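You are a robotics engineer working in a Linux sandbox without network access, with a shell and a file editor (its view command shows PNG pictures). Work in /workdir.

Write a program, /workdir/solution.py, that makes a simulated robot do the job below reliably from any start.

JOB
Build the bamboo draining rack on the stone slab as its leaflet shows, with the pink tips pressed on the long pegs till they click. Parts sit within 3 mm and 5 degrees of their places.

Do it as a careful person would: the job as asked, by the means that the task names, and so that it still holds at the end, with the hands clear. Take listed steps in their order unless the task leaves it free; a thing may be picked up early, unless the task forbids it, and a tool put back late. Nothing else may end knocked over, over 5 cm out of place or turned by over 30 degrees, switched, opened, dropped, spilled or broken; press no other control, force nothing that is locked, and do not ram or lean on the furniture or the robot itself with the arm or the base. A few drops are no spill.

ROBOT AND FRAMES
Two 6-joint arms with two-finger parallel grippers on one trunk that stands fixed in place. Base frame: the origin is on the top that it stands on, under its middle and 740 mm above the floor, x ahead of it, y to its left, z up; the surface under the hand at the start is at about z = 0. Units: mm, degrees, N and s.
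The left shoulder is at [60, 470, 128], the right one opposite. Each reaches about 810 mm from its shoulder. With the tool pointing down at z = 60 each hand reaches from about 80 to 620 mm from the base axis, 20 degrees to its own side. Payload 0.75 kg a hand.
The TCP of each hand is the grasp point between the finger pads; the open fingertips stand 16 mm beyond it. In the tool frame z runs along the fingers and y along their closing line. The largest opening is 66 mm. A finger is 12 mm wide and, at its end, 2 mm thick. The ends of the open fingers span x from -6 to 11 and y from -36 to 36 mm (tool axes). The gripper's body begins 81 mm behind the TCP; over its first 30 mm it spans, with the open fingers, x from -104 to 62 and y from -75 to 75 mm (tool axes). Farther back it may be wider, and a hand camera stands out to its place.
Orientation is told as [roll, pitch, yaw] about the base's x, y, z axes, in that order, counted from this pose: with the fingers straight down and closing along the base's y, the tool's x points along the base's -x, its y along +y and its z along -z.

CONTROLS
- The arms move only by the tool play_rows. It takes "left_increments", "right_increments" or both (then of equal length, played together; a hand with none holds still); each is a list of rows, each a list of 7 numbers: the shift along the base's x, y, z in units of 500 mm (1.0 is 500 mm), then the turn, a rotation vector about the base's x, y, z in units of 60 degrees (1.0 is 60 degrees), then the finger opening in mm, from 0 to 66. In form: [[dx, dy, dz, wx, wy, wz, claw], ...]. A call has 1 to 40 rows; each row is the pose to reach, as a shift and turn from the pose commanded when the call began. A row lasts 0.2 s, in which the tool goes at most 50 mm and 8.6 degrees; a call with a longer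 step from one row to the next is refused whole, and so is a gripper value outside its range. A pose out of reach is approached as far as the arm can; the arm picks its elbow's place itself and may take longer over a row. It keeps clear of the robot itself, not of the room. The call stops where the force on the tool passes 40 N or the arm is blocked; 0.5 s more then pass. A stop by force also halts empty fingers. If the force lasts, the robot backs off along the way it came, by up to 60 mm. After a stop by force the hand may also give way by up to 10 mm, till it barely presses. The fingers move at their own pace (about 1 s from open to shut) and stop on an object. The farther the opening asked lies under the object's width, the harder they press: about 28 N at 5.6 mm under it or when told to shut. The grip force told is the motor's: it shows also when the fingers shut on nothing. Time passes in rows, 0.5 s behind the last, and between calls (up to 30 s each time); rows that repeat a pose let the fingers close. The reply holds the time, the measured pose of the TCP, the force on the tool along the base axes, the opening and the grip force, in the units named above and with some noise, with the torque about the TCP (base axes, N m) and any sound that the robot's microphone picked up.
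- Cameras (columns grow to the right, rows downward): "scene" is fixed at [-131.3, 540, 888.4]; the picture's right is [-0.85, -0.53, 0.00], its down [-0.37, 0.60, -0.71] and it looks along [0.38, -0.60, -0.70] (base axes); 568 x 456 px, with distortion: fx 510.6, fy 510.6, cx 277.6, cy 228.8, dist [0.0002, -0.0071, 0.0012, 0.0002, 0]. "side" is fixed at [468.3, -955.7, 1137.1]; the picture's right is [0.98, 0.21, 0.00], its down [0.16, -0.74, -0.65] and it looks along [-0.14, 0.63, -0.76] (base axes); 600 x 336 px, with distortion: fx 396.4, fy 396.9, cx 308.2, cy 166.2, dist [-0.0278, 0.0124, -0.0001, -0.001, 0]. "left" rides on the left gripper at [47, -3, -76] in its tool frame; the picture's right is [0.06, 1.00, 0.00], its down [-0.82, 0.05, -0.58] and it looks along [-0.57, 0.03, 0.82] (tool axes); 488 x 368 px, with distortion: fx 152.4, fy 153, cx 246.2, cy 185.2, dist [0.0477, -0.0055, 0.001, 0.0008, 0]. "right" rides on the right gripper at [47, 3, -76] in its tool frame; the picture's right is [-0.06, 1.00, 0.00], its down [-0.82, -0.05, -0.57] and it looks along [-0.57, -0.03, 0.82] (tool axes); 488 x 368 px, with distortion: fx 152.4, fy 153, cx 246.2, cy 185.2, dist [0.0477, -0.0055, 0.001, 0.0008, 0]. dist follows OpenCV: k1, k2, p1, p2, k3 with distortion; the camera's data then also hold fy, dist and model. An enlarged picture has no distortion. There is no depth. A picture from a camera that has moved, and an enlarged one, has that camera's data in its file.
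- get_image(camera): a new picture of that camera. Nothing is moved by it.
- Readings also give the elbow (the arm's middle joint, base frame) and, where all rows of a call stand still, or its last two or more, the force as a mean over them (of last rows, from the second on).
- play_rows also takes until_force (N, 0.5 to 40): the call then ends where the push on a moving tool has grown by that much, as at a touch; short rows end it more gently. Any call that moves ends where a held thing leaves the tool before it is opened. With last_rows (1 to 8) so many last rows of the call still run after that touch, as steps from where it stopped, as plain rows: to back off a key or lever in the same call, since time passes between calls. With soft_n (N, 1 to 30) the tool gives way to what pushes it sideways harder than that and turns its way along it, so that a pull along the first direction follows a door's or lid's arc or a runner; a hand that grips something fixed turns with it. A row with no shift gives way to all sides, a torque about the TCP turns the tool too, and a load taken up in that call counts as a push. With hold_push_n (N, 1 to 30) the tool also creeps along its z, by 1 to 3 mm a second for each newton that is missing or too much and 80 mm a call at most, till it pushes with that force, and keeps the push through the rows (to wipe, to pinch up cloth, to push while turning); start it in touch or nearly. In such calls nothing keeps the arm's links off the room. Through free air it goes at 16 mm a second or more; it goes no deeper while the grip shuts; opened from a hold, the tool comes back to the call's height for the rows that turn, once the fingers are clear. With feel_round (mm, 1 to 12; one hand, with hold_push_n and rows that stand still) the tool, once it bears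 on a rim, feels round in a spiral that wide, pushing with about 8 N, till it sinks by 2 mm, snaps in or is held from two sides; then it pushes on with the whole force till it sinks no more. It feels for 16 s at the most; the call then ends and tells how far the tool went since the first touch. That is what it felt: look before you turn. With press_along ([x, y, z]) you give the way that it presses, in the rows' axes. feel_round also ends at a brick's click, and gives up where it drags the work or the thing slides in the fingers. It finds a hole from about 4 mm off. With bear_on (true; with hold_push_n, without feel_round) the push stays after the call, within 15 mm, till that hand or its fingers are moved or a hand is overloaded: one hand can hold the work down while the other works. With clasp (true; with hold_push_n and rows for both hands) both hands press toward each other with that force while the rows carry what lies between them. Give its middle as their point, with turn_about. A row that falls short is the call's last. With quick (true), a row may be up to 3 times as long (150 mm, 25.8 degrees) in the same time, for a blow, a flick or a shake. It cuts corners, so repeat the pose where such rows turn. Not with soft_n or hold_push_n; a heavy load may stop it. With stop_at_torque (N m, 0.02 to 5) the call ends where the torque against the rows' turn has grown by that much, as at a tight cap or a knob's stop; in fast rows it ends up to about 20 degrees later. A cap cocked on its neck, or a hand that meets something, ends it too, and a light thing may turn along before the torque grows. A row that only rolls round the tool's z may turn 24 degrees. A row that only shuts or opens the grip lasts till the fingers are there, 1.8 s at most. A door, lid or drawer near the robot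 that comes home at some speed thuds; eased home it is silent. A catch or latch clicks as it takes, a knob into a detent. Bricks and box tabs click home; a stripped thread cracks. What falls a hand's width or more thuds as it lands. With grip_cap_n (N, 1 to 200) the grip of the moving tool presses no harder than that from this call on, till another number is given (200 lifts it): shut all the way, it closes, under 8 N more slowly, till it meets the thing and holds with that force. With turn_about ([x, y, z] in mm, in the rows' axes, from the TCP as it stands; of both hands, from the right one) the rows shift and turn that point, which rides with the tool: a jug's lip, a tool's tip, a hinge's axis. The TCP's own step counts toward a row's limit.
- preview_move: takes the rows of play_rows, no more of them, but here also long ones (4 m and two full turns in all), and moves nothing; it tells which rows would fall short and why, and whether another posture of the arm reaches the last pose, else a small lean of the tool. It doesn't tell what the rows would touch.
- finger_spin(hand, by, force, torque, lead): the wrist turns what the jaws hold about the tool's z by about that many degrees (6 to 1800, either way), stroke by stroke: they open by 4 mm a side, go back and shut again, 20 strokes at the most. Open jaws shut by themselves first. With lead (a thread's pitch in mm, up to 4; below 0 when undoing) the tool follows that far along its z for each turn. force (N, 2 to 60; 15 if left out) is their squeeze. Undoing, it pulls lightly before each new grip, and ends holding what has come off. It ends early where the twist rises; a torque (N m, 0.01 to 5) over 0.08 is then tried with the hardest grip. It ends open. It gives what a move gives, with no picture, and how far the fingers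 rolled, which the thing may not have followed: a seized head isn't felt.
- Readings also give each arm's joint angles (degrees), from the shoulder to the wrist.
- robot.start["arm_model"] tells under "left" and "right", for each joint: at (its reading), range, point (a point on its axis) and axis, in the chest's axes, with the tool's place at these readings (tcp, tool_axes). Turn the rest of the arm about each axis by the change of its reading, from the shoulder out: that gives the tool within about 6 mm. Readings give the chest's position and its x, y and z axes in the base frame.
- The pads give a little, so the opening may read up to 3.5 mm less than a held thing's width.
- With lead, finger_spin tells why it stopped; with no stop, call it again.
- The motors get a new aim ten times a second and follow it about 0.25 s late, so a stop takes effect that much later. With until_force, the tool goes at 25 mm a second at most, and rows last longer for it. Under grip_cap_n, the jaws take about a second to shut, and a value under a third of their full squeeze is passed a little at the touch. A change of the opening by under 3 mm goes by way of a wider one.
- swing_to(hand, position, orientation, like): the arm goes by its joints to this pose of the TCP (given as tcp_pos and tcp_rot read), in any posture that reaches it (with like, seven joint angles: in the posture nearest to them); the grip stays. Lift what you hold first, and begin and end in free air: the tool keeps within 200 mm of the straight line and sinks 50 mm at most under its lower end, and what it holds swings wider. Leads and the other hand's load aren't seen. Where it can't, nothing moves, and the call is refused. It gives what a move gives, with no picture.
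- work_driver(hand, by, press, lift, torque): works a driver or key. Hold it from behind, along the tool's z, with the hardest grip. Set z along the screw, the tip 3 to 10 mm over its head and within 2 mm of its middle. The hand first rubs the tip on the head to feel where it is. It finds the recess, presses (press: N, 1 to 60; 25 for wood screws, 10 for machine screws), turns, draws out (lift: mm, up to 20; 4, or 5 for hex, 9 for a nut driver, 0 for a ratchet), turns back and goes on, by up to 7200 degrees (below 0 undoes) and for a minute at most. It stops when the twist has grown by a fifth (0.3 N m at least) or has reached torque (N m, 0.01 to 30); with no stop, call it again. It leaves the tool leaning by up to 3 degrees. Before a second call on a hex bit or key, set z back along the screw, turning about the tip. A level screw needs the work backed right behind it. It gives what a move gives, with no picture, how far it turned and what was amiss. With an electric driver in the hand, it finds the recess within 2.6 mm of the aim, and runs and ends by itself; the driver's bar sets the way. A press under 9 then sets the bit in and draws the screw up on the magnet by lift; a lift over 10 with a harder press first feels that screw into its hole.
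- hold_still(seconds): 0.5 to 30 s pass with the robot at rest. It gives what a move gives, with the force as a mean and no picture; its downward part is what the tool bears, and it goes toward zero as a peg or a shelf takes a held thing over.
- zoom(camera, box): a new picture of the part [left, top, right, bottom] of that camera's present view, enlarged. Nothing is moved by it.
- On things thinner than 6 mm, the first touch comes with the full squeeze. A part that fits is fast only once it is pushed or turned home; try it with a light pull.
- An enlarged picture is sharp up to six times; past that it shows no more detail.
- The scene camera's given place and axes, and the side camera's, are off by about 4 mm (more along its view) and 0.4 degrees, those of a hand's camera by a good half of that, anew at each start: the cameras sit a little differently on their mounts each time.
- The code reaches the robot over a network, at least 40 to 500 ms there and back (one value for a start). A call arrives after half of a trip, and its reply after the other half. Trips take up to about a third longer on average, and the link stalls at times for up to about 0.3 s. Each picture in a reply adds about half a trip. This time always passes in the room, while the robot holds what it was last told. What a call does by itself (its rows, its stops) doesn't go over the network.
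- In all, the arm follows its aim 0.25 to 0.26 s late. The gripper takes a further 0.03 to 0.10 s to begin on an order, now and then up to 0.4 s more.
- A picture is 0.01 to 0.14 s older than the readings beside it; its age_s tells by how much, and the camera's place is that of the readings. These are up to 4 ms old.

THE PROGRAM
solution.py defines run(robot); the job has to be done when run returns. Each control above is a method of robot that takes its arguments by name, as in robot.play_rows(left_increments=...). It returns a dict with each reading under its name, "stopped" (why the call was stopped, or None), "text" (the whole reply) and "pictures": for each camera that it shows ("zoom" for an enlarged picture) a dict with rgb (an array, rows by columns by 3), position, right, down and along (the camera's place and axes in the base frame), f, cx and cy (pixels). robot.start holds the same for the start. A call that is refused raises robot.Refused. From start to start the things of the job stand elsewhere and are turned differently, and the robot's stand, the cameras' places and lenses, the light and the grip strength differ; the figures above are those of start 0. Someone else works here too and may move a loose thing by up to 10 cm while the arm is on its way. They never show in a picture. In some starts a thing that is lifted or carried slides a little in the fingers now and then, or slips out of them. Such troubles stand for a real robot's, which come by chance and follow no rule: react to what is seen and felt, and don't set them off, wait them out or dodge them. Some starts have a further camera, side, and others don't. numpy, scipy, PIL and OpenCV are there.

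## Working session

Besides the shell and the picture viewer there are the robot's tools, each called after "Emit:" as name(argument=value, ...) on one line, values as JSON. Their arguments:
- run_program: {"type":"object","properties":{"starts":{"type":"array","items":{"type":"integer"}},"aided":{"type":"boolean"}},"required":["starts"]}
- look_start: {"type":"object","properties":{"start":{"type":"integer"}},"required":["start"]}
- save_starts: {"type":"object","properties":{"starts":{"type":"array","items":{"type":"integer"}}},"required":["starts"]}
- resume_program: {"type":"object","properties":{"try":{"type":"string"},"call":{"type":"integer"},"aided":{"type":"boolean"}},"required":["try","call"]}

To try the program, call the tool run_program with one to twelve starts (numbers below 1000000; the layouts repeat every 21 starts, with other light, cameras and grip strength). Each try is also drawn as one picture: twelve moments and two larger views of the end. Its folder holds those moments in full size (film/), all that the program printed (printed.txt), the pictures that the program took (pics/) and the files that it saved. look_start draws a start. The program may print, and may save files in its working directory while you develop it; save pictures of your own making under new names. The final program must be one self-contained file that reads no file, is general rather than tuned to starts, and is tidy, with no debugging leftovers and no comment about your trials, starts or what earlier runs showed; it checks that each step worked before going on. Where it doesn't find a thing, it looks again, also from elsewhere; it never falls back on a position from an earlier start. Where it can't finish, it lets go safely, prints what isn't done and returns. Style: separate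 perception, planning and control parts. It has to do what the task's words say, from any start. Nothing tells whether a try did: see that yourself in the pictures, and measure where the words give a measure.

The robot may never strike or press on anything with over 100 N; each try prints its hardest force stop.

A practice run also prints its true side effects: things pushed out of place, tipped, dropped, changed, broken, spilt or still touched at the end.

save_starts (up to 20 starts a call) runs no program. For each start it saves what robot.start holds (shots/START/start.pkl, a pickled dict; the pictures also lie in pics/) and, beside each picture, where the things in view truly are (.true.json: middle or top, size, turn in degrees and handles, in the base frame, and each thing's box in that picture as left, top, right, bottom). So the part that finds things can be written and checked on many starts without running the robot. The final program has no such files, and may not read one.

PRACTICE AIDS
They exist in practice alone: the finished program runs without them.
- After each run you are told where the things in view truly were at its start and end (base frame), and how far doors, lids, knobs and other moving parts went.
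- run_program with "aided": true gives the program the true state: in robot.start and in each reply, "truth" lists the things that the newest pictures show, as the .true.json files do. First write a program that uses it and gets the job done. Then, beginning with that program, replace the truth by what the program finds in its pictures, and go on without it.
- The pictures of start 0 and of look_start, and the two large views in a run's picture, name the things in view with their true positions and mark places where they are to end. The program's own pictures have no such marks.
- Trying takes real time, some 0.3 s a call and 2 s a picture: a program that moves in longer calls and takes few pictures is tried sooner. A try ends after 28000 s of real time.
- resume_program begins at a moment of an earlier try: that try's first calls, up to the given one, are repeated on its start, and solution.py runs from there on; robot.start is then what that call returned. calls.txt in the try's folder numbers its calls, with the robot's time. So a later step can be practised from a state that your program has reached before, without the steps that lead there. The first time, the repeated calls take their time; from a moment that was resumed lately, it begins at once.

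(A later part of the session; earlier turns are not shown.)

```bash
cd /workdir; cat src/56_search.py src/58_seats.py; cat dev/rp.py; cat /tmp/r94.py
```

```text
# ======================================================================== perception: a part that fell

def laid(shape):
    """The pose that puts a part's middle at the origin and its long axis along x."""
    return pose(rotation=turn((0, 90 * DEG * shape.round, 0))) @ pose(-shape.middle)


def squared(shape, frame, direction):
    """A part's pose, turned about its middle till its nearest face or its round side looks in a direction."""
    local = direction @ frame[:3, :3]
    nearest = np.abs(local) == np.abs(local).max()
    normal = unit(local * ((1, 1, 0) if shape.round and not nearest[2] else nearest))
    swing = Rotation.align_vectors(direction, frame[:3, :3] @ normal)[0].as_matrix()
    return pose(carry(frame, shape.middle), swing @ frame[:3, :3]) @ pose(-shape.middle)


def rested(shape, frame):
    """The pose in which a part rests on the table, if the given one is much like it; else None."""
    rest = squared(shape, frame, UP)
    rest[2, 3] += shape.size[np.argmax(np.abs(rest[2, :3]))] / 2 - carry(rest, shape.middle)[2]
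    corners = box_points(shape.low, shape.high, 1e3)
    return rest if np.abs(carry(rest, corners) - carry(frame, corners))[:, 2].max() < 7 else None


def lookalikes(kind, frame):
    """The poses in which a part has much the same outline as when it lies along the x axis of a frame."""
    if kind == "tip":
        frame = pose(frame[:3, 3])
        turns = [turn(UP * yaw * DEG) for yaw in range(0, 360, 30)] + [turn((0, pitch * DEG, 0)) for pitch in (-90, 90)]
    else:
        turns = [turn(UP * yaw * DEG) @ turn((roll * DEG, 0, 0))
                 for yaw in ((0, 180) if kind in ("rail", "long peg", "cup") else (0,))
                 for roll in ((0, 90, 180, 270) if kind in ("rail", "bar") else (0,))]
    return [frame @ pose(rotation=rotation) @ laid(SHAPES[kind]) for rotation in turns]


def spigot_lead(view, frame):
    """By how many millimetres a view shows more of a long peg's thin end at its top than at its foot."""
    axis = carry(frame, np.arange(-14, LONG_PEG + 15)[:, None] * UP)
    across = unit(np.cross(frame[:3, 2], axis - view.camera()[:3, 3]))
    pixels, shown = view.pixels(axis[:, None] + np.arange(-9, 9.1, 0.5)[:, None] * across[:, None])
    widths = Picture.sample(view.materials[BAMBOO].astype(np.float32), pixels).sum(1)
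    thin = (np.abs(widths / max(np.median(widths), 1) - 0.66) < 0.17) & shown.all(1)
    return int(thin[-30:].sum()) - int(thin[:30].sum())


class Search:
    """Finds a part that may lie anyhow, by where views show its material and the known things don't explain it."""

    LEVELS = np.arange(5, 72, 6)

    def __init__(self, scene, thing):
        self.belief, self.thing, self.maps = scene.belief, thing, {}
        self.clutter = cv2.dilate(np.where(WORKTOP, scene.strangers, 1).astype(np.float32), disc(2))
        solids = [solid for other in self.belief.things if other is not thing for solid in solids_of(other)]
        self.ground = cv2.erode(height_map(solids), disc(1))
        half = np.abs(laid(thing.shape)[:3, :3] @ thing.shape.size) / 2 - 1
        self.length, self.body = half[0], box_points(-half, half, (half[0] / 8 + 3, min(half[1], 15), half[2]))
        if thing.shape.round:
            self.body[:, 1:] *= half[1] / np.maximum(np.linalg.norm(self.body[:, 1:], axis=1, keepdims=True), half[1])

    def stopped(self, eye, rays):
        """Which rays meet things that stood there all along, or pass beside the table."""
        heights = np.arange(0, eye[2], 14)
        points = eye[:2] + rays[:, None, :2] * ((heights - eye[2]) / np.minimum(rays[:, 2:], -0.01))[..., None]
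        return np.any(self.clutter[cells_of(points)] > heights, 1)

    def maps_of(self, view):
        """For each pixel, the distance of the known things and how much it speaks for the part or against it."""
        if view not in self.maps:
            camera, material, (width, height) = view.camera(), self.thing.shape.material, view.picture.size
            pixels = np.moveaxis(np.mgrid[0.5:height:2, 0.5:width:2], 0, -1)[..., ::-1]
            placed = [(other.shape, other.pose()) for other in self.belief.things if other is not self.thing]
            rays = view.picture.rays(pixels) @ camera[:3, :3].T
            depth, owner, expected, _ = trace(placed, camera[:3, 3], rays)
            depth, explained = (cv2.resize(image.reshape(pixels.shape[:2]).astype(np.float32), None, fx=2, fy=2, interpolation=cv2.INTER_NEAREST)
                                for image in (depth, (expected == material) | ((owner < 0) & self.stopped(camera[:3, 3], rays))))
            share = view.materials[material].astype(np.float32)
            explained = cv2.dilate(explained, disc(1 + view.picture.focal[0] / 250))[:height, :width]
            self.maps[view] = depth, share * (1 - 0.9 * explained) - 1.3 * (1 - share)
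        return self.maps[view]

    def gain(self, views, points):
        total = np.zeros(points.shape[:-1])
        for view in views:
            depth, gain = self.maps_of(view)
            pixels, shown = view.pixels(points)
            x, y = np.moveaxis(np.clip(np.rint(pixels), 0, view.picture.size - 1).astype(int), -1, 0)
            total += gain[y, x] * (shown & (np.linalg.norm(points - view.camera()[:3, 3], axis=-1) < depth[y, x]))
        return total

    def grow(self, views, seed):
        """The score and the frame of the best way to lay the part through a point."""
        random, count = self.belief.random, 2400
        pitches = np.where(random.random(count) < 0.5, 0, np.minimum(random.uniform(0, 115 if self.thing.shape.round else 50, count), 90))
        angles = np.c_[random.uniform(-np.pi, np.pi, count), -pitches * DEG, np.zeros(count)]
        along = Rotation.from_euler("ZYX", angles).apply((self.length, 0, 0)) * random.uniform(-1, 1, (count, 1))
        trials = np.c_[seed + along + random.normal(size=(count, 3)) * (3, 3, 6), angles]
        scale = np.r_[1, 1, 1, 1 / self.length, 1 / self.length, 0 if self.thing.shape.round else 1 / 30]
        for width in (10, 8, 6, 4, 3, 3, 2, 2, 1.5, 1, 0.7):
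            points = np.swapaxes(Rotation.from_euler("ZYX", trials[:, 3:]).as_matrix() @ self.body.T + trials[:, :3, None], 1, 2)
            gaps = np.min(points[..., 2] - self.ground[cells_of(points)], 1)
            scores = (self.gain(views, points).mean(1) - np.minimum(np.abs(gaps - 1), 8 - gaps.clip(None, 0) / 4) / 15
                      - 0.1 * np.abs(np.sin(2 * trials[:, 4:])).sum(1))
            best = trials[np.argsort(-scores)[:15]]
            trials = np.vstack([best, np.repeat(best, 20, 0) + random.normal(size=(300, 6)) * random.random((300, 6)) ** 2 * 1.5 * width * scale])
        return scores.max(), pose(best[0, :3], Rotation.from_euler("ZYX", best[0, 3:]).as_matrix())

    def frames(self, views, region):
        """Likely frames, best first, along whose x axis the part lies within a region of the grid."""
        inside = (region & (self.clutter < 15))[::2, ::2]
        seeds = np.array([np.c_[GRID[::2, ::2][inside], np.full(inside.sum(), level)] for level in self.LEVELS])
        volume = np.zeros(inside.shape + (len(self.LEVELS),), np.float32)
        volume[inside] = self.gain(views, seeds).T
        gains = (volume - 0.8 * cv2.blur(np.maximum(volume, 0), (19, 19)) - self.LEVELS / 1000)[inside].T.ravel()
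        found = [self.grow(views, seeds.reshape(-1, 3)[i]) for i in peaks(gains, seeds.reshape(-1, 3), 0.4, 45, 4)]
        return [frame for score, frame in sorted(found, key=lambda pair: -pair[0]) if score > 0]

# ======================================================================== planning: the leaflet

STEPS = {"rail": 2, "bar": 4, "plate": 1, "long peg": 4, "tip": 4, "short peg": 4, "cup": 1}
TIP_SEAT = LONG_PEG - SPIGOT + 1.2


class Seat:
    """Where a part belongs, as a pose on another thing or on the table, and how deep it goes in after its first touch."""

    def __init__(self, kind, base, frame, depth):
        self.kind, self.base, self.frame, self.depth, self.part = kind, base, frame, depth, None
        reach = {"rail": PIN_X, "bar": GAUGE, "plate": GAUGE}.get(kind, 0)
        self.keys = np.array([(-reach, 0, 0), (reach, 0, 0)])

    def pose(self):
        return self.frame if self.base is None else self.base.pose() @ self.frame

    def spun(self, spin):
        return Seat(self.kind, self.base, self.frame @ flat(0, 0, 0, spin), self.depth)

    def way(self, thing, aside=(0, 0)):
        """The tool's pose, by the height left to go, that brings a held part down into the seat or a little aside of it."""
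        return lambda height: flat(*aside, height) @ self.pose() @ inverse(thing.value)

    def miss(self, thing):
        """How far the part's mating points lie beside and above their places."""
        off = carry(inverse(self.pose()) @ thing.pose(), self.keys) - self.keys
        return np.linalg.norm(off[:, :2], axis=1).max(), off[:, 2].max()


def empty_holes(kind, holder, scene):
    pegs = scene.family(holder)[1:]
    return [Seat(kind, holder, hole, HOLDER_TOP - HOLDER_FLOOR) for hole in HOLDER_HOLES
            if all(np.linalg.norm((peg.value - hole)[:3, 3]) > 10 for peg in pegs)]


def seats_for(kind, scene):
    slab, rail_top = scene.of_kind("slab")[0], SLAB_TOP + RAIL_HEIGHT
    bar_foot = SLAB_TOP + NOTCH_FLOOR - BAR_LAP
    if kind == "rail":
        return [Seat(kind, slab, flat(0, y, SLAB_TOP), PIN_HEIGHT) for y in (-GAUGE, GAUGE)]
    if kind == "bar":
        return [Seat(kind, slab, flat(x, 0, bar_foot, np.pi / 2), rail_top - bar_foot) for x in NOTCHES]
    if kind == "plate":
        return [Seat(kind, slab, flat(DOWEL_X, 0, rail_top, np.pi / 2), DOWEL_HEIGHT)]
    if kind == "tip":
        return [Seat(kind, peg, flat(0, 0, TIP_SEAT), LONG_PEG - TIP_SEAT) for peg in scene.of_kind("long peg") if peg.built]
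    if kind == "cup":
        return [Seat(kind, slab, flat(DOWEL_X, 0, SLAB_TOP), RAIL_HEIGHT + PLATE_HEIGHT)]
    return [Seat(kind, slab, flat(x, y, PEG_FOOT), bar_foot + BAR_HEIGHT - PEG_FOOT)
            for x in (NOTCHES[:2] if kind == "long peg" else NOTCHES[2:]) for y in (-GAUGE, GAUGE)]
# offline replay of a plain run's saved pictures:  b=replay('035_start74');  p=shot(b,n,side,opening)
exec(open('/workdir/dev/sk.py').read())
class Fake:
    class Refused(Exception): pass
    def __init__(s,run):
        s.dir=f'/workdir/runs/{run}/pics/'; s.start=pickle.load(open(f'/workdir/shots/{run.split("start")[-1]}/start.pkl','rb')); s.n=None
        s.names={int(f[:-4].split('_')[0]):f[:-4].split('_')[1] for f in os.listdir(s.dir) if f.endswith('.png') and not f.startswith('000')}
    def data(s):
        base=s.dir+f'{s.n:03}_{s.names[s.n]}'; d=json.load(open(base+'.json')); d['rgb']=np.array(Image.open(base+'.png').convert('RGB')); return d
    def get_image(s,camera): return {'pictures':{camera:s.data()}}
    def zoom(s,camera,box): return {'pictures':{'zoom':s.data()}}
def side_of(b,n):
    nm=b.fake.names
    ks=sorted(nm); i=ks.index(n)
    if nm[n]=='zoom' and i+1<len(ks) and ks[i+1]==n+1 and nm[ks[i+1]]!='zoom': return nm[ks[i+1]]
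    while nm[ks[i]]=='zoom': i-=1
    return nm[ks[i]]
def arm_of(b,n): return b.arms[side_of(b,n)=='left']
def shot(b,n,opening=66):
    e=arm_of(b,n).eye; b.fake.n=n; e.opening=opening
    e.follow(Picture(b.fake.data()).told@inverse(e.told),opening); return e.shot()
def replay(run):
    f=Fake(run); b=Builder(f); b.fake=f; views=[]; ks=sorted(f.names)
    while len(views)<13:
        n=ks.pop(0); e=arm_of(b,n).eye
        if f.names[n]=='zoom': shot(b,n); e.calibrate()
        else: views.append(b.scene.view(e,shot(b,n))); b.scene.discover(LARGE,views[-1:])
    b.scene.review(views); views+=[b.scene.view(e,e.wide) for e in b.eyes]; b.scene.strangers=carve(views,b.belief.things); b.views=views
    b.scene.discover(SMALL,views)
    return b
def overlay(b,eye,picture,k=1.0,label=''):
    im=cv2.resize(picture.rgb,None,fx=k,fy=k,interpolation=cv2.INTER_CUBIC); e=b.belief.edges(picture,eye.node,b.belief.things)
    off,st=e.search(4); met=np.any((st>0)&(np.abs(off)<.4+2.2*e.noise[:,None]),1)
    for px,ok in zip(e.pixels,met): cv2.circle(im,tuple((((px+.5)*k-.5)*16).astype(int)),16,(0,255,0) if ok else (255,0,0),-1,cv2.LINE_AA,4)
    cv2.putText(im,label,(4,im.shape[0]-8),0,.6,(255,255,0)); return im
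def tw(T): return to_twist(T)/spread(1,1)
def build_up(b,kinds):
    for kind in kinds:
        for seat,t in zip(seats_for(kind,b.scene),b.scene.loose(kind)): b.fix(t,seat,0)
exec(open('/workdir/dev/rp.py').read())
def chk(b,e,n,op,thing):
    p=shot(b,n,op); e.shot=lambda box=None:p; r=b.scene.check(e,thing); del e.shot; return r
b=replay('039_start94'); e=b.arms[0].eye; r=b.scene.of_kind('rail')[0]
print(chk(b,e,96,42,r).get(r),tw(r.pose()).round())
spot=r.middle(); views=[b.scene.view(e,shot(b,102))]
b.scene.locate(r,find('rail',views,WORKTOP&(np.linalg.norm(GRID-spot[:2],axis=-1)<200)),lambda f:views); print('locate',tw(r.pose()).round())
o=b.scene.of_kind('rail')[1]; print(chk(b,e,108,42,o).get(o),tw(o.pose()).round())
b.fix(o,seats_for('rail',b.scene)[1],0)
b.scene.lay(r,None,flat(498,-107,0,91*DEG),1.2,.5); print(chk(b,e,145,42,r).get(r),tw(r.pose()).round())
print(len(b.planner.uncovered(seats_for('bar',b.scene))))
b=replay('035_start74'); e=b.arms[0].eye
for r in b.scene.of_kind('rail'):
    was=tw(r.pose()).round(); b.belief.loosen(r,*sliding(r,1.2,.5)); print(chk(b,e,97,42,r).get(r),was,tw(r.pose()).round())
```

```bash
cd /workdir; cat src/40_belief.py; cat src/70_arm.py
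```

```text
# ======================================================================== perception: the filter

FAINT = 0.3


class Node:
    """Something with an uncertain pose on its parent, or in the base frame if it has none."""

    size = 6

    def __init__(self, value, parent=None):
        self.value, self.parent, self.span = value, parent, None

    def pose(self):
        return self.value if self.parent is None else self.parent.pose() @ self.value

    def shifted(self, value, change):
        return value @ from_twist(change)

    def jacobian(self, count):
        result = np.zeros((6, count)) if self.parent is None else self.parent.jacobian(count)
        result[:, self.span] = adjoint(self.pose())
        return result


class Thing(Node):
    def __init__(self, kind, value, parent=None):
        super().__init__(value, parent)
        self.kind, self.shape = kind, SHAPES[kind]
        self.built = self.astray = self.awkward = self.doubtful = False
        self.haunts = []

    def middle(self):
        return carry(self.pose(), self.shape.middle)

    def top(self):
        """The point over its middle that is as high as the thing reaches."""
        return self.middle() + UP * (np.abs(self.pose()[2, :3]) @ self.shape.size) / 2

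    def upright(self):
        """Whether it stands on its foot, on the table or in a seat."""
        return self.parent is not None or bool(self.value[2, 2] > np.cos(4 * DEG) and self.value[2, 3] < 4)


class Linkage(Node):
    """An arm's true tool pose from its read one, by the errors of its stand, its joints' zeros and their sag."""

    size = 15
    SIGMA = np.r_[spread(1.0, 0.15), np.array([0.4, 0.8, 0.8, 1.5, 1.5, 2.5, 0.06, 0.15, 0.25]) * DEG]

    def __init__(self, chain, read):
        super().__init__(np.r_[np.zeros(14), 0.45 * DEG])
        self.chain = chain
        self.stand_at(chain.joints(read))

    def stand_at(self, q):
        self.q, self.effect = q, self.effect_at(q)

    def effect_at(self, q):
        return np.c_[np.eye(6), np.diag(self.chain.weights(q))[:, (1, 2, 4)]]

    def stand(self):
        foot = pose(self.chain.shoulder)
        return foot @ from_twist(self.value[:6]) @ inverse(foot)

    def pose(self):
        return self.stand() @ self.chain.tool(self.q + self.effect @ self.value[6:])

    def tool_at(self, q):
        return self.stand() @ self.chain.tool(q + self.effect_at(q) @ self.value[6:])

    def joints_for(self, tool):
        """The joint readings at which the tool truly has this pose."""
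        q = self.chain.joints(inverse(self.stand()) @ tool)
        return q - self.effect_at(q) @ self.value[6:]

    def shifted(self, value, change):
        return value + change

    def jacobian(self, count):
        result = np.zeros((6, count))
        result[:, self.span] = np.c_[adjoint(pose(self.chain.shoulder)), self.chain.twists(self.q) @ self.effect]
        return result


class Belief:
    """All uncertain poses with their joint covariance, corrected by the edges seen in pictures."""

    def __init__(self):
        self.nodes, self.things, self.cov = [], [], np.zeros((0, 0))
        self.random = np.random.default_rng(0)

    def add(self, node, sigma):
        start = len(self.cov)
        node.span = slice(start, start + node.size)
        self.cov = np.pad(self.cov, (0, node.size))
        self.cov[node.span, node.span] = np.diag(np.square(sigma))
        self.nodes.append(node)
        if isinstance(node, Thing):
            self.things.append(node)
        return node

    def remove(self, thing):
        keep = np.r_[:thing.span.start, thing.span.stop:len(self.cov)]
        self.cov = self.cov[np.ix_(keep, keep)]
        self.nodes.remove(thing)
        self.things.remove(thing)
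        for node in self.nodes:
            if node.span.start > thing.span.start:
                node.span = slice(node.span.start - thing.size, node.span.stop - thing.size)

    def loosen(self, node, sigma, about=None):
        """Adds doubt to a pose; sigma is in the node's own axes or in those of the frame `about`."""
        change = np.eye(6) if about is None else adjoint(inverse(node.pose()) @ about)
        self.cov[node.span, node.span] += change @ np.diag(np.square(sigma)) @ change.T

    def fade(self, node, share, sigma):
        """Lets a small, changing error keep only a share of its value and take up new doubt."""
        node.value = from_twist(share * to_twist(node.value))
        self.cov[node.span, :] *= share
        self.cov[:, node.span] *= share
        self.loosen(node, np.sqrt(1 - share ** 2) * sigma)

    def put(self, node, parent, value, sigma, about=None):
        """Gives a node a new parent and pose, and forgets what was known of the old one."""
        node.parent, node.value = parent, value
        self.cov[node.span, :] = self.cov[:, node.span] = 0
        self.loosen(node, sigma, about)

    def snapshot(self):
        return [(node, node.parent, node.value) for node in self.nodes], self.cov.copy()

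    def restore(self, snapshot):
        for node, parent, value in snapshot[0]:
            node.parent, node.value = parent, value
        self.cov = snapshot[1].copy()

    def shift(self, snapshot, change):
        for node, _, value in snapshot[0]:
            node.value = node.shifted(value, change[node.span])

    def measure(self, rows, misses, sigma):
        """A linear measurement: rows times the change of the state should equal the misses."""
        gain = self.cov @ rows.T @ np.linalg.inv(rows @ self.cov @ rows.T + np.diag(np.square(sigma)))
        self.shift(self.snapshot(), gain @ misses)
        self.cov = self.cov - gain @ rows @ self.cov

    def tie(self, thing, camera, shift, angle):
        """Notes that a thing lies about where the camera is believed to see it, wherever the camera truly is."""
        where = thing.pose()[:3, 3]
        motion = adjoint(pose(-where)) @ (thing.jacobian(len(self.cov)) - camera.jacobian(len(self.cov)))
        across = np.linalg.svd((where - camera.pose()[:3, 3])[None])[2][1:]
        self.measure(np.vstack([across @ motion[:3], motion[5]]), np.zeros(3), (shift, shift, angle * DEG))

    def edges(self, picture, camera, wanted):
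        placed = [(thing.shape, thing.pose()) for thing in self.things]
        indices = [self.things.index(thing) for thing in wanted]
        edges = Edges(picture, camera.pose(), placed, indices)
        slot = np.zeros(len(placed), int)
        slot[indices] = np.arange(len(indices))
        edges.slot = slot[edges.owner]
        return edges

    def relative(self, camera, wanted, edges):
        """Rows for the things' motions against the camera, and the pixels' motions by those."""
        count = len(self.cov)
        links = np.vstack([thing.jacobian(count) for thing in wanted]) - np.tile(camera.jacobian(count), (len(wanted), 1))
        motion = np.zeros((len(edges), 2, len(wanted), 6))
        motion[np.arange(len(edges)), :, edges.slot] = edges.motion()
        return links, motion.reshape(len(edges), 2, -1)

    def coarse(self, edges, links, motion):
        """Searches the likely range of the state for the change that lays the edges on the picture's."""
        rows = self.random.permutation(len(edges))[:260]
        moves = motion[rows].reshape(2 * len(rows), -1) @ links
        gain = self.cov @ moves.T
        power, modes = np.linalg.eigh(moves @ gain)
        reach = np.sqrt(np.maximum(power[::-1][:8], 1e-9) / len(rows))
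        count = max(1, np.count_nonzero(reach > 1.2))
        modes, reach = modes[:, ::-1][:, :count], reach[:count]
        moves = (modes * reach * np.sqrt(len(rows))).astype(np.float32)
        normal = edges.normal[rows]
        weight = 1 / (0.15 + np.mean((normal @ normal.T) ** 8, 1))
        trials = self.random.normal(size=(int(np.clip(12 * reach[0] * reach[min(1, count - 1)], 200, 1500)), count)) * 1.3
        trials[0] = 0
        widths = np.geomspace(max(reach[0] / 3, 2), 1.2, 6)
        for width in widths:
            pixels = edges.pixels[rows].astype(np.float32) + (trials.astype(np.float32) @ moves.T).reshape(len(trials), -1, 2)
            score = edges.nearness(rows, pixels, width) @ weight / weight.sum() - 0.004 * np.sum(trials ** 2, 1)
            best = trials[np.argsort(-score)[:20]]
            jitter = self.random.normal(size=(260, count)) * np.minimum(0.7 * width / reach, 0.7)
            trials = np.vstack([best, np.repeat(best, 13, 0) + jitter * self.random.uniform(0.3, 1.3, (260, 1))])
        edges.picture.maps.clear()
        return gain @ (modes @ (best[0] / (reach * np.sqrt(len(rows)))))

    def fit(self, picture, camera, wanted):
        """Corrects the state by one picture; returns the last edges and which of them were met."""
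        prior, change, window = self.snapshot(), np.zeros(len(self.cov)), None
        for stage in range(4):
            edges = self.edges(picture, camera, wanted)
            if len(edges) < 6:
                self.restore(prior)
                return edges, np.zeros(len(edges), bool)
            links, motion = self.relative(camera, wanted, edges)
            rows = np.einsum("ni,nij->nj", edges.normal, motion)
            gain = self.cov @ links.T
            inner = links @ gain
            doubt = np.sqrt(np.abs(np.sum(rows @ inner * rows, 1)))
            if stage == 0 and np.percentile(doubt, 80) > 2.5:
                change = self.coarse(edges, links, motion)
                self.shift(prior, change)
                continue
            window = 4.0 if window is None else 1.5
            offsets, strengths = edges.search(3 * window)
            base = rows @ (links @ change)
            moved, index = np.zeros(len(edges)), np.arange(len(edges))
            for step in range(4):
                gate = np.hypot(np.minimum(doubt, window * 0.55 ** step), 1.8 * edges.noise)
                merit = strengths / (1 + ((offsets - moved[:, None]) / gate[:, None]) ** 2) ** 2
                pick = merit.argmax(1)
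                miss = offsets[index, pick]
                weight = merit[index, pick] / 0.8 * edges.share / (edges.noise ** 2 + 0.1 * gate ** 2)
                information = rows.T @ (rows * weight[:, None])
                solver = np.linalg.inv(np.eye(len(inner)) + information @ inner)
                change = gain @ (solver @ (rows.T @ (weight * (miss + base))))
                moved = rows @ (links @ change) - base
            self.shift(prior, change)
            if window < 2 and np.percentile(np.abs(moved), 90) < 0.8:
                break
        self.cov = self.cov - gain @ solver @ information @ gain.T
        self.cov = (self.cov + self.cov.T) / 2
        met = np.any((strengths > 0) & (np.abs(offsets - moved[:, None]) < 0.4 + 2.2 * edges.noise[:, None]), 1)
        return edges, met

    @staticmethod
    def support(edges, met, slot):
        """The share of a thing's edges that were met, in the worst direction of the picture."""
        own = edges.slot == slot
        normal, met = edges.normal[own] * np.sqrt(edges.trust[own, None]), met[own]
        whole = normal.T @ normal + 2 * np.eye(2)
        part = normal[met].T @ normal[met] + 2 * np.average(met, weights=edges.trust[own]) * np.eye(2)
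        return float(np.min(np.linalg.eigvals(np.linalg.solve(whole, part)).real))

    def observe(self, picture, camera, wanted):
        """Fits a picture, leaving out things that aren't where believed; returns each one's support."""
        prior, result = self.snapshot(), {}
        while wanted:
            edges, met = self.fit(picture, camera, wanted)
            counts = np.bincount(edges.slot, minlength=len(wanted))
            found = {thing: self.support(edges, met, i) for i, thing in enumerate(wanted) if counts[i] >= 8}
            result.update(found)
            amiss = [thing for thing, value in found.items() if value < FAINT]
            if found and not amiss:
                break
            self.restore(prior)
            wanted = [thing for thing in found if thing not in amiss]
        return result


# ======================================================================== control: one arm

FRICTION = np.array([0.27, 0.7, -0.6, 0.7, 0.3, 0.45]) * DEG
STIFFNESS = np.array([100e3, 245e3, 210e3, 200e3, 75e3, 100e3])
ROW_SHIFT, ROW_TURN, MOST_ROWS = 45.0, 8.0 * DEG, 40


class Trouble(Exception):
    """A step didn't work out."""


def reading(reply, side):
    rotation = Rotation.from_euler("xyz", reply[side + "_tcp_rot"], degrees=True).as_matrix()
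    return pose(reply[side + "_tcp_pos"], rotation @ TOOL_DOWN)


def shaking(sizes):
    """Joint offsets that swing to and fro across the friction band, so that the joints follow their aim."""
    return (np.asarray(sizes) * (-1.0) ** np.arange(len(sizes))[::-1])[:, None] * FRICTION


class Sag:
    """Learns how far each joint's command has to lie from its aim: a small offset and a part due to weight."""

    def __init__(self, chain):
        self.chain = chain
        self.value = np.tile([0, -0.14 * DEG], (6, 1))
        self.cov = np.tile(np.diag(np.square([0.08 * DEG, 0.04 * DEG])), (6, 1, 1))

    def features(self, q):
        return np.c_[np.ones(6), self.chain.weights(q)]

    def at(self, q):
        return np.sum(self.value * self.features(q), 1)

    def learn(self, q, miss):
        features = self.features(q)
        lever = np.einsum("jab,jb->ja", self.cov, features)
        gain = lever / (np.sum(lever * features, 1) + (0.11 * DEG) ** 2)[:, None]
        self.value += gain * np.clip(miss, -0.4 * DEG, 0.4 * DEG)[:, None]
        self.cov -= gain[:, :, None] * lever[:, None, :]
        self.cov[:, 0, 0] += (0.015 * DEG) ** 2


class Arm:
    """Drives one soft arm to true poses."""

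    SETTLE = np.linspace(1.7, 0.5, 10)

    def __init__(self, robot, belief, side):
        self.robot, self.side = robot, side
        self.chain = Chain(robot.start["arm_model"][side], np.array(robot.start["chest position"]))
        self.command = reading(robot.start, side)
        self.eye = HandEye(robot, belief, side, self.chain, self.command)
        self.hand, self.linkage, self.sag = self.eye.hand, self.eye.linkage, Sag(self.chain)
        self.reply, self.grip, self.held, self.setbacks = robot.start, WIDE_OPEN, None, 0
        self.aim, self.trim, self.clicked = self.linkage.q, np.zeros(6), False

    def tool(self):
        return self.hand.pose()

    def width(self):
        return self.reply[self.side + "_grip_width"]

    def lost_hold(self):
        return self.held is not None and self.width() < girth(self.held.shape, inverse(self.held.value)) - 5

    def joints_for(self, tool):
        return self.linkage.joints_for(tool @ inverse(self.hand.value))

    def tool_at(self, q):
        return self.linkage.tool_at(q) @ self.hand.value

    def command_for(self, q):
        return self.chain.tool(q + self.sag.at(q))

    def bearing(self, point, force):
        """The joint offsets that make the arm push with a force at a point."""
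        return self.chain.twists(self.linkage.q).T @ np.r_[force, np.cross(point, force)] / STIFFNESS

    def commands_for(self, joints):
        """The poses to command for these joint readings, with further ones between those that lie far apart."""
        commands, last = [], self.chain.joints(self.command)
        for aim in joints:
            q = aim + self.sag.at(aim) + self.trim
            step = to_twist(inverse(self.chain.tool(last)) @ self.chain.tool(q))
            count = int(max(np.linalg.norm(step[:3]) / ROW_SHIFT, np.linalg.norm(step[3:]) / ROW_TURN) * 1.1) + 1
            commands += [self.chain.tool(last + (q - last) * (i + 1) / count) for i in range(count)]
            last = q
        return commands

    def rows_to(self, commands):
        """Rows for the given poses, with the turn counted on past half a round."""
        rows, turned = [], np.zeros(3)
        for command in commands:
            short = turn_of(command[:3, :3] @ self.command[:3, :3].T)
            turned = min(short, short - 2 * np.pi * unit(short), key=lambda way: np.linalg.norm(way - turned))
            rows.append(np.r_[(command[:3, 3] - self.command[:3, 3]) / 500, turned / (60 * DEG), self.grip].tolist())
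        return rows

    def reaches(self, tool):
        """Asks the robot whether it would go all the way down to a true pose, with a little to spare."""
        above = [self.joints_for(attainable(self.chain, tool, height)) for height in range(124, 39, -12)]
        last = [self.joints_for(raised(tool, height)) for height in range(24, -5, -4)] + shaking([1.8] * 8)
        lead = self.commands_for(above[:1])
        rows = self.rows_to(lead[::-(len(lead) // 20 + 1)][::-1] + [self.command_for(q) for q in above[1:] + list(last)])
        try:
            short = self.robot.preview_move(**{self.side + "_increments": rows}).get(self.side + " hand would fall short")
        except self.robot.Refused:
            return True
        return all(int(row) < len(rows) - 10 for row in re.findall(r"\d+", str(short).split("(")[0]))

    def send(self, control, command, **arguments):
        """Makes one call that is to end with the given pose commanded, and takes in the reply."""
        try:
            self.reply = control(**arguments)
        except self.robot.Refused as refusal:
            raise Trouble(f"a move of the {self.side} arm was refused: {refusal}") from refusal
        self.command = command
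        self.clicked |= any(sound in self.reply["text"] for sound in ("snap", "click"))
        self.eye.follow(reading(self.reply, self.side), self.width())
        if self.reply["stopped"]:
            raise Trouble(f"the {self.side} arm was stopped: {self.reply['stopped']}")
        if self.lost_hold():
            raise Trouble(f"the {self.held.kind} has slipped out of the fingers")
        if "out of reach" in self.reply["text"]:
            raise Trouble(f"the {self.side} arm fell short on its way")

    def play(self, joints):
        """Commands these joint readings, one a row."""
        joints = np.clip(joints, *(self.chain.limits + (2 * DEG, -2 * DEG)).T)
        commands, self.aim = self.commands_for(joints), joints[-1]
        while commands:
            rows = list(itertools.takewhile(lambda row: np.linalg.norm(row[3:6]) * 60 < 160, self.rows_to(commands[:MOST_ROWS])))
            self.send(self.robot.play_rows, commands[len(rows) - 1], **{self.side + "_increments": rows})
            commands = commands[len(rows):]

    def anchor(self, q):
        """Sets the command outright: rows only add to it, so a stop or a shortfall leaves it unknown."""
        self.command, self.aim, self.trim = self.command_for(q), q, np.zeros(6)
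        angles = Rotation.from_matrix(self.command[:3, :3] @ TOOL_DOWN).as_euler("xyz", degrees=True)
        self.send(self.robot.swing_to, self.command, hand=self.side, position=self.command[:3, 3].tolist(),
                  orientation=angles.tolist(), like=self.reply[self.side + "_joint angles"])

    def follow(self, tools):
        """Goes through true poses in free air."""
        self.play([self.joints_for(tool) for tool in tools])
        if np.linalg.norm((self.tool() - self.tool_at(self.aim))[:3, 3]) > 18:
            raise Trouble(f"the {self.side} arm fell short of its aim")
        self.anchor(self.aim)

    def glide(self, tool, step=8.0, settle=True):
        """A short, straight move with the friction shaken out on the way; to settle, the shaking dies down slowly."""
        start = self.tool()
        twist = to_twist(inverse(start) @ tool)
        count = int(max(np.linalg.norm(twist[:3]) / step, np.linalg.norm(twist[3:]) / (3 * DEG))) + 1
        joints = [self.joints_for(start @ from_twist(twist * (i + 1) / count)) for i in range(count)]
        sizes = np.r_[np.full(count, 1.5), self.SETTLE[:len(self.SETTLE) * settle], 0]
        self.play(np.array(joints + [joints[-1]] * (len(sizes) - count)) + shaking(sizes))
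        if settle and np.abs(self.aim - self.linkage.q).max() < 0.8 * DEG:
            self.sag.learn(self.aim, self.aim - self.linkage.q)

    def correct(self):
        """Offsets the commands of the joints that stay well off their aims, till the arm next travels."""
        miss = self.aim - self.linkage.q
        self.trim += np.where(np.abs(miss) > 0.2 * DEG, 0.6 * np.clip(miss, -0.8 * DEG, 0.8 * DEG), 0)

        self.grip = float(opening)
        self.play([self.aim] * 3)

    def relax(self):
        """Takes the push out of the joints."""
        self.play([self.linkage.q] * 2)
```

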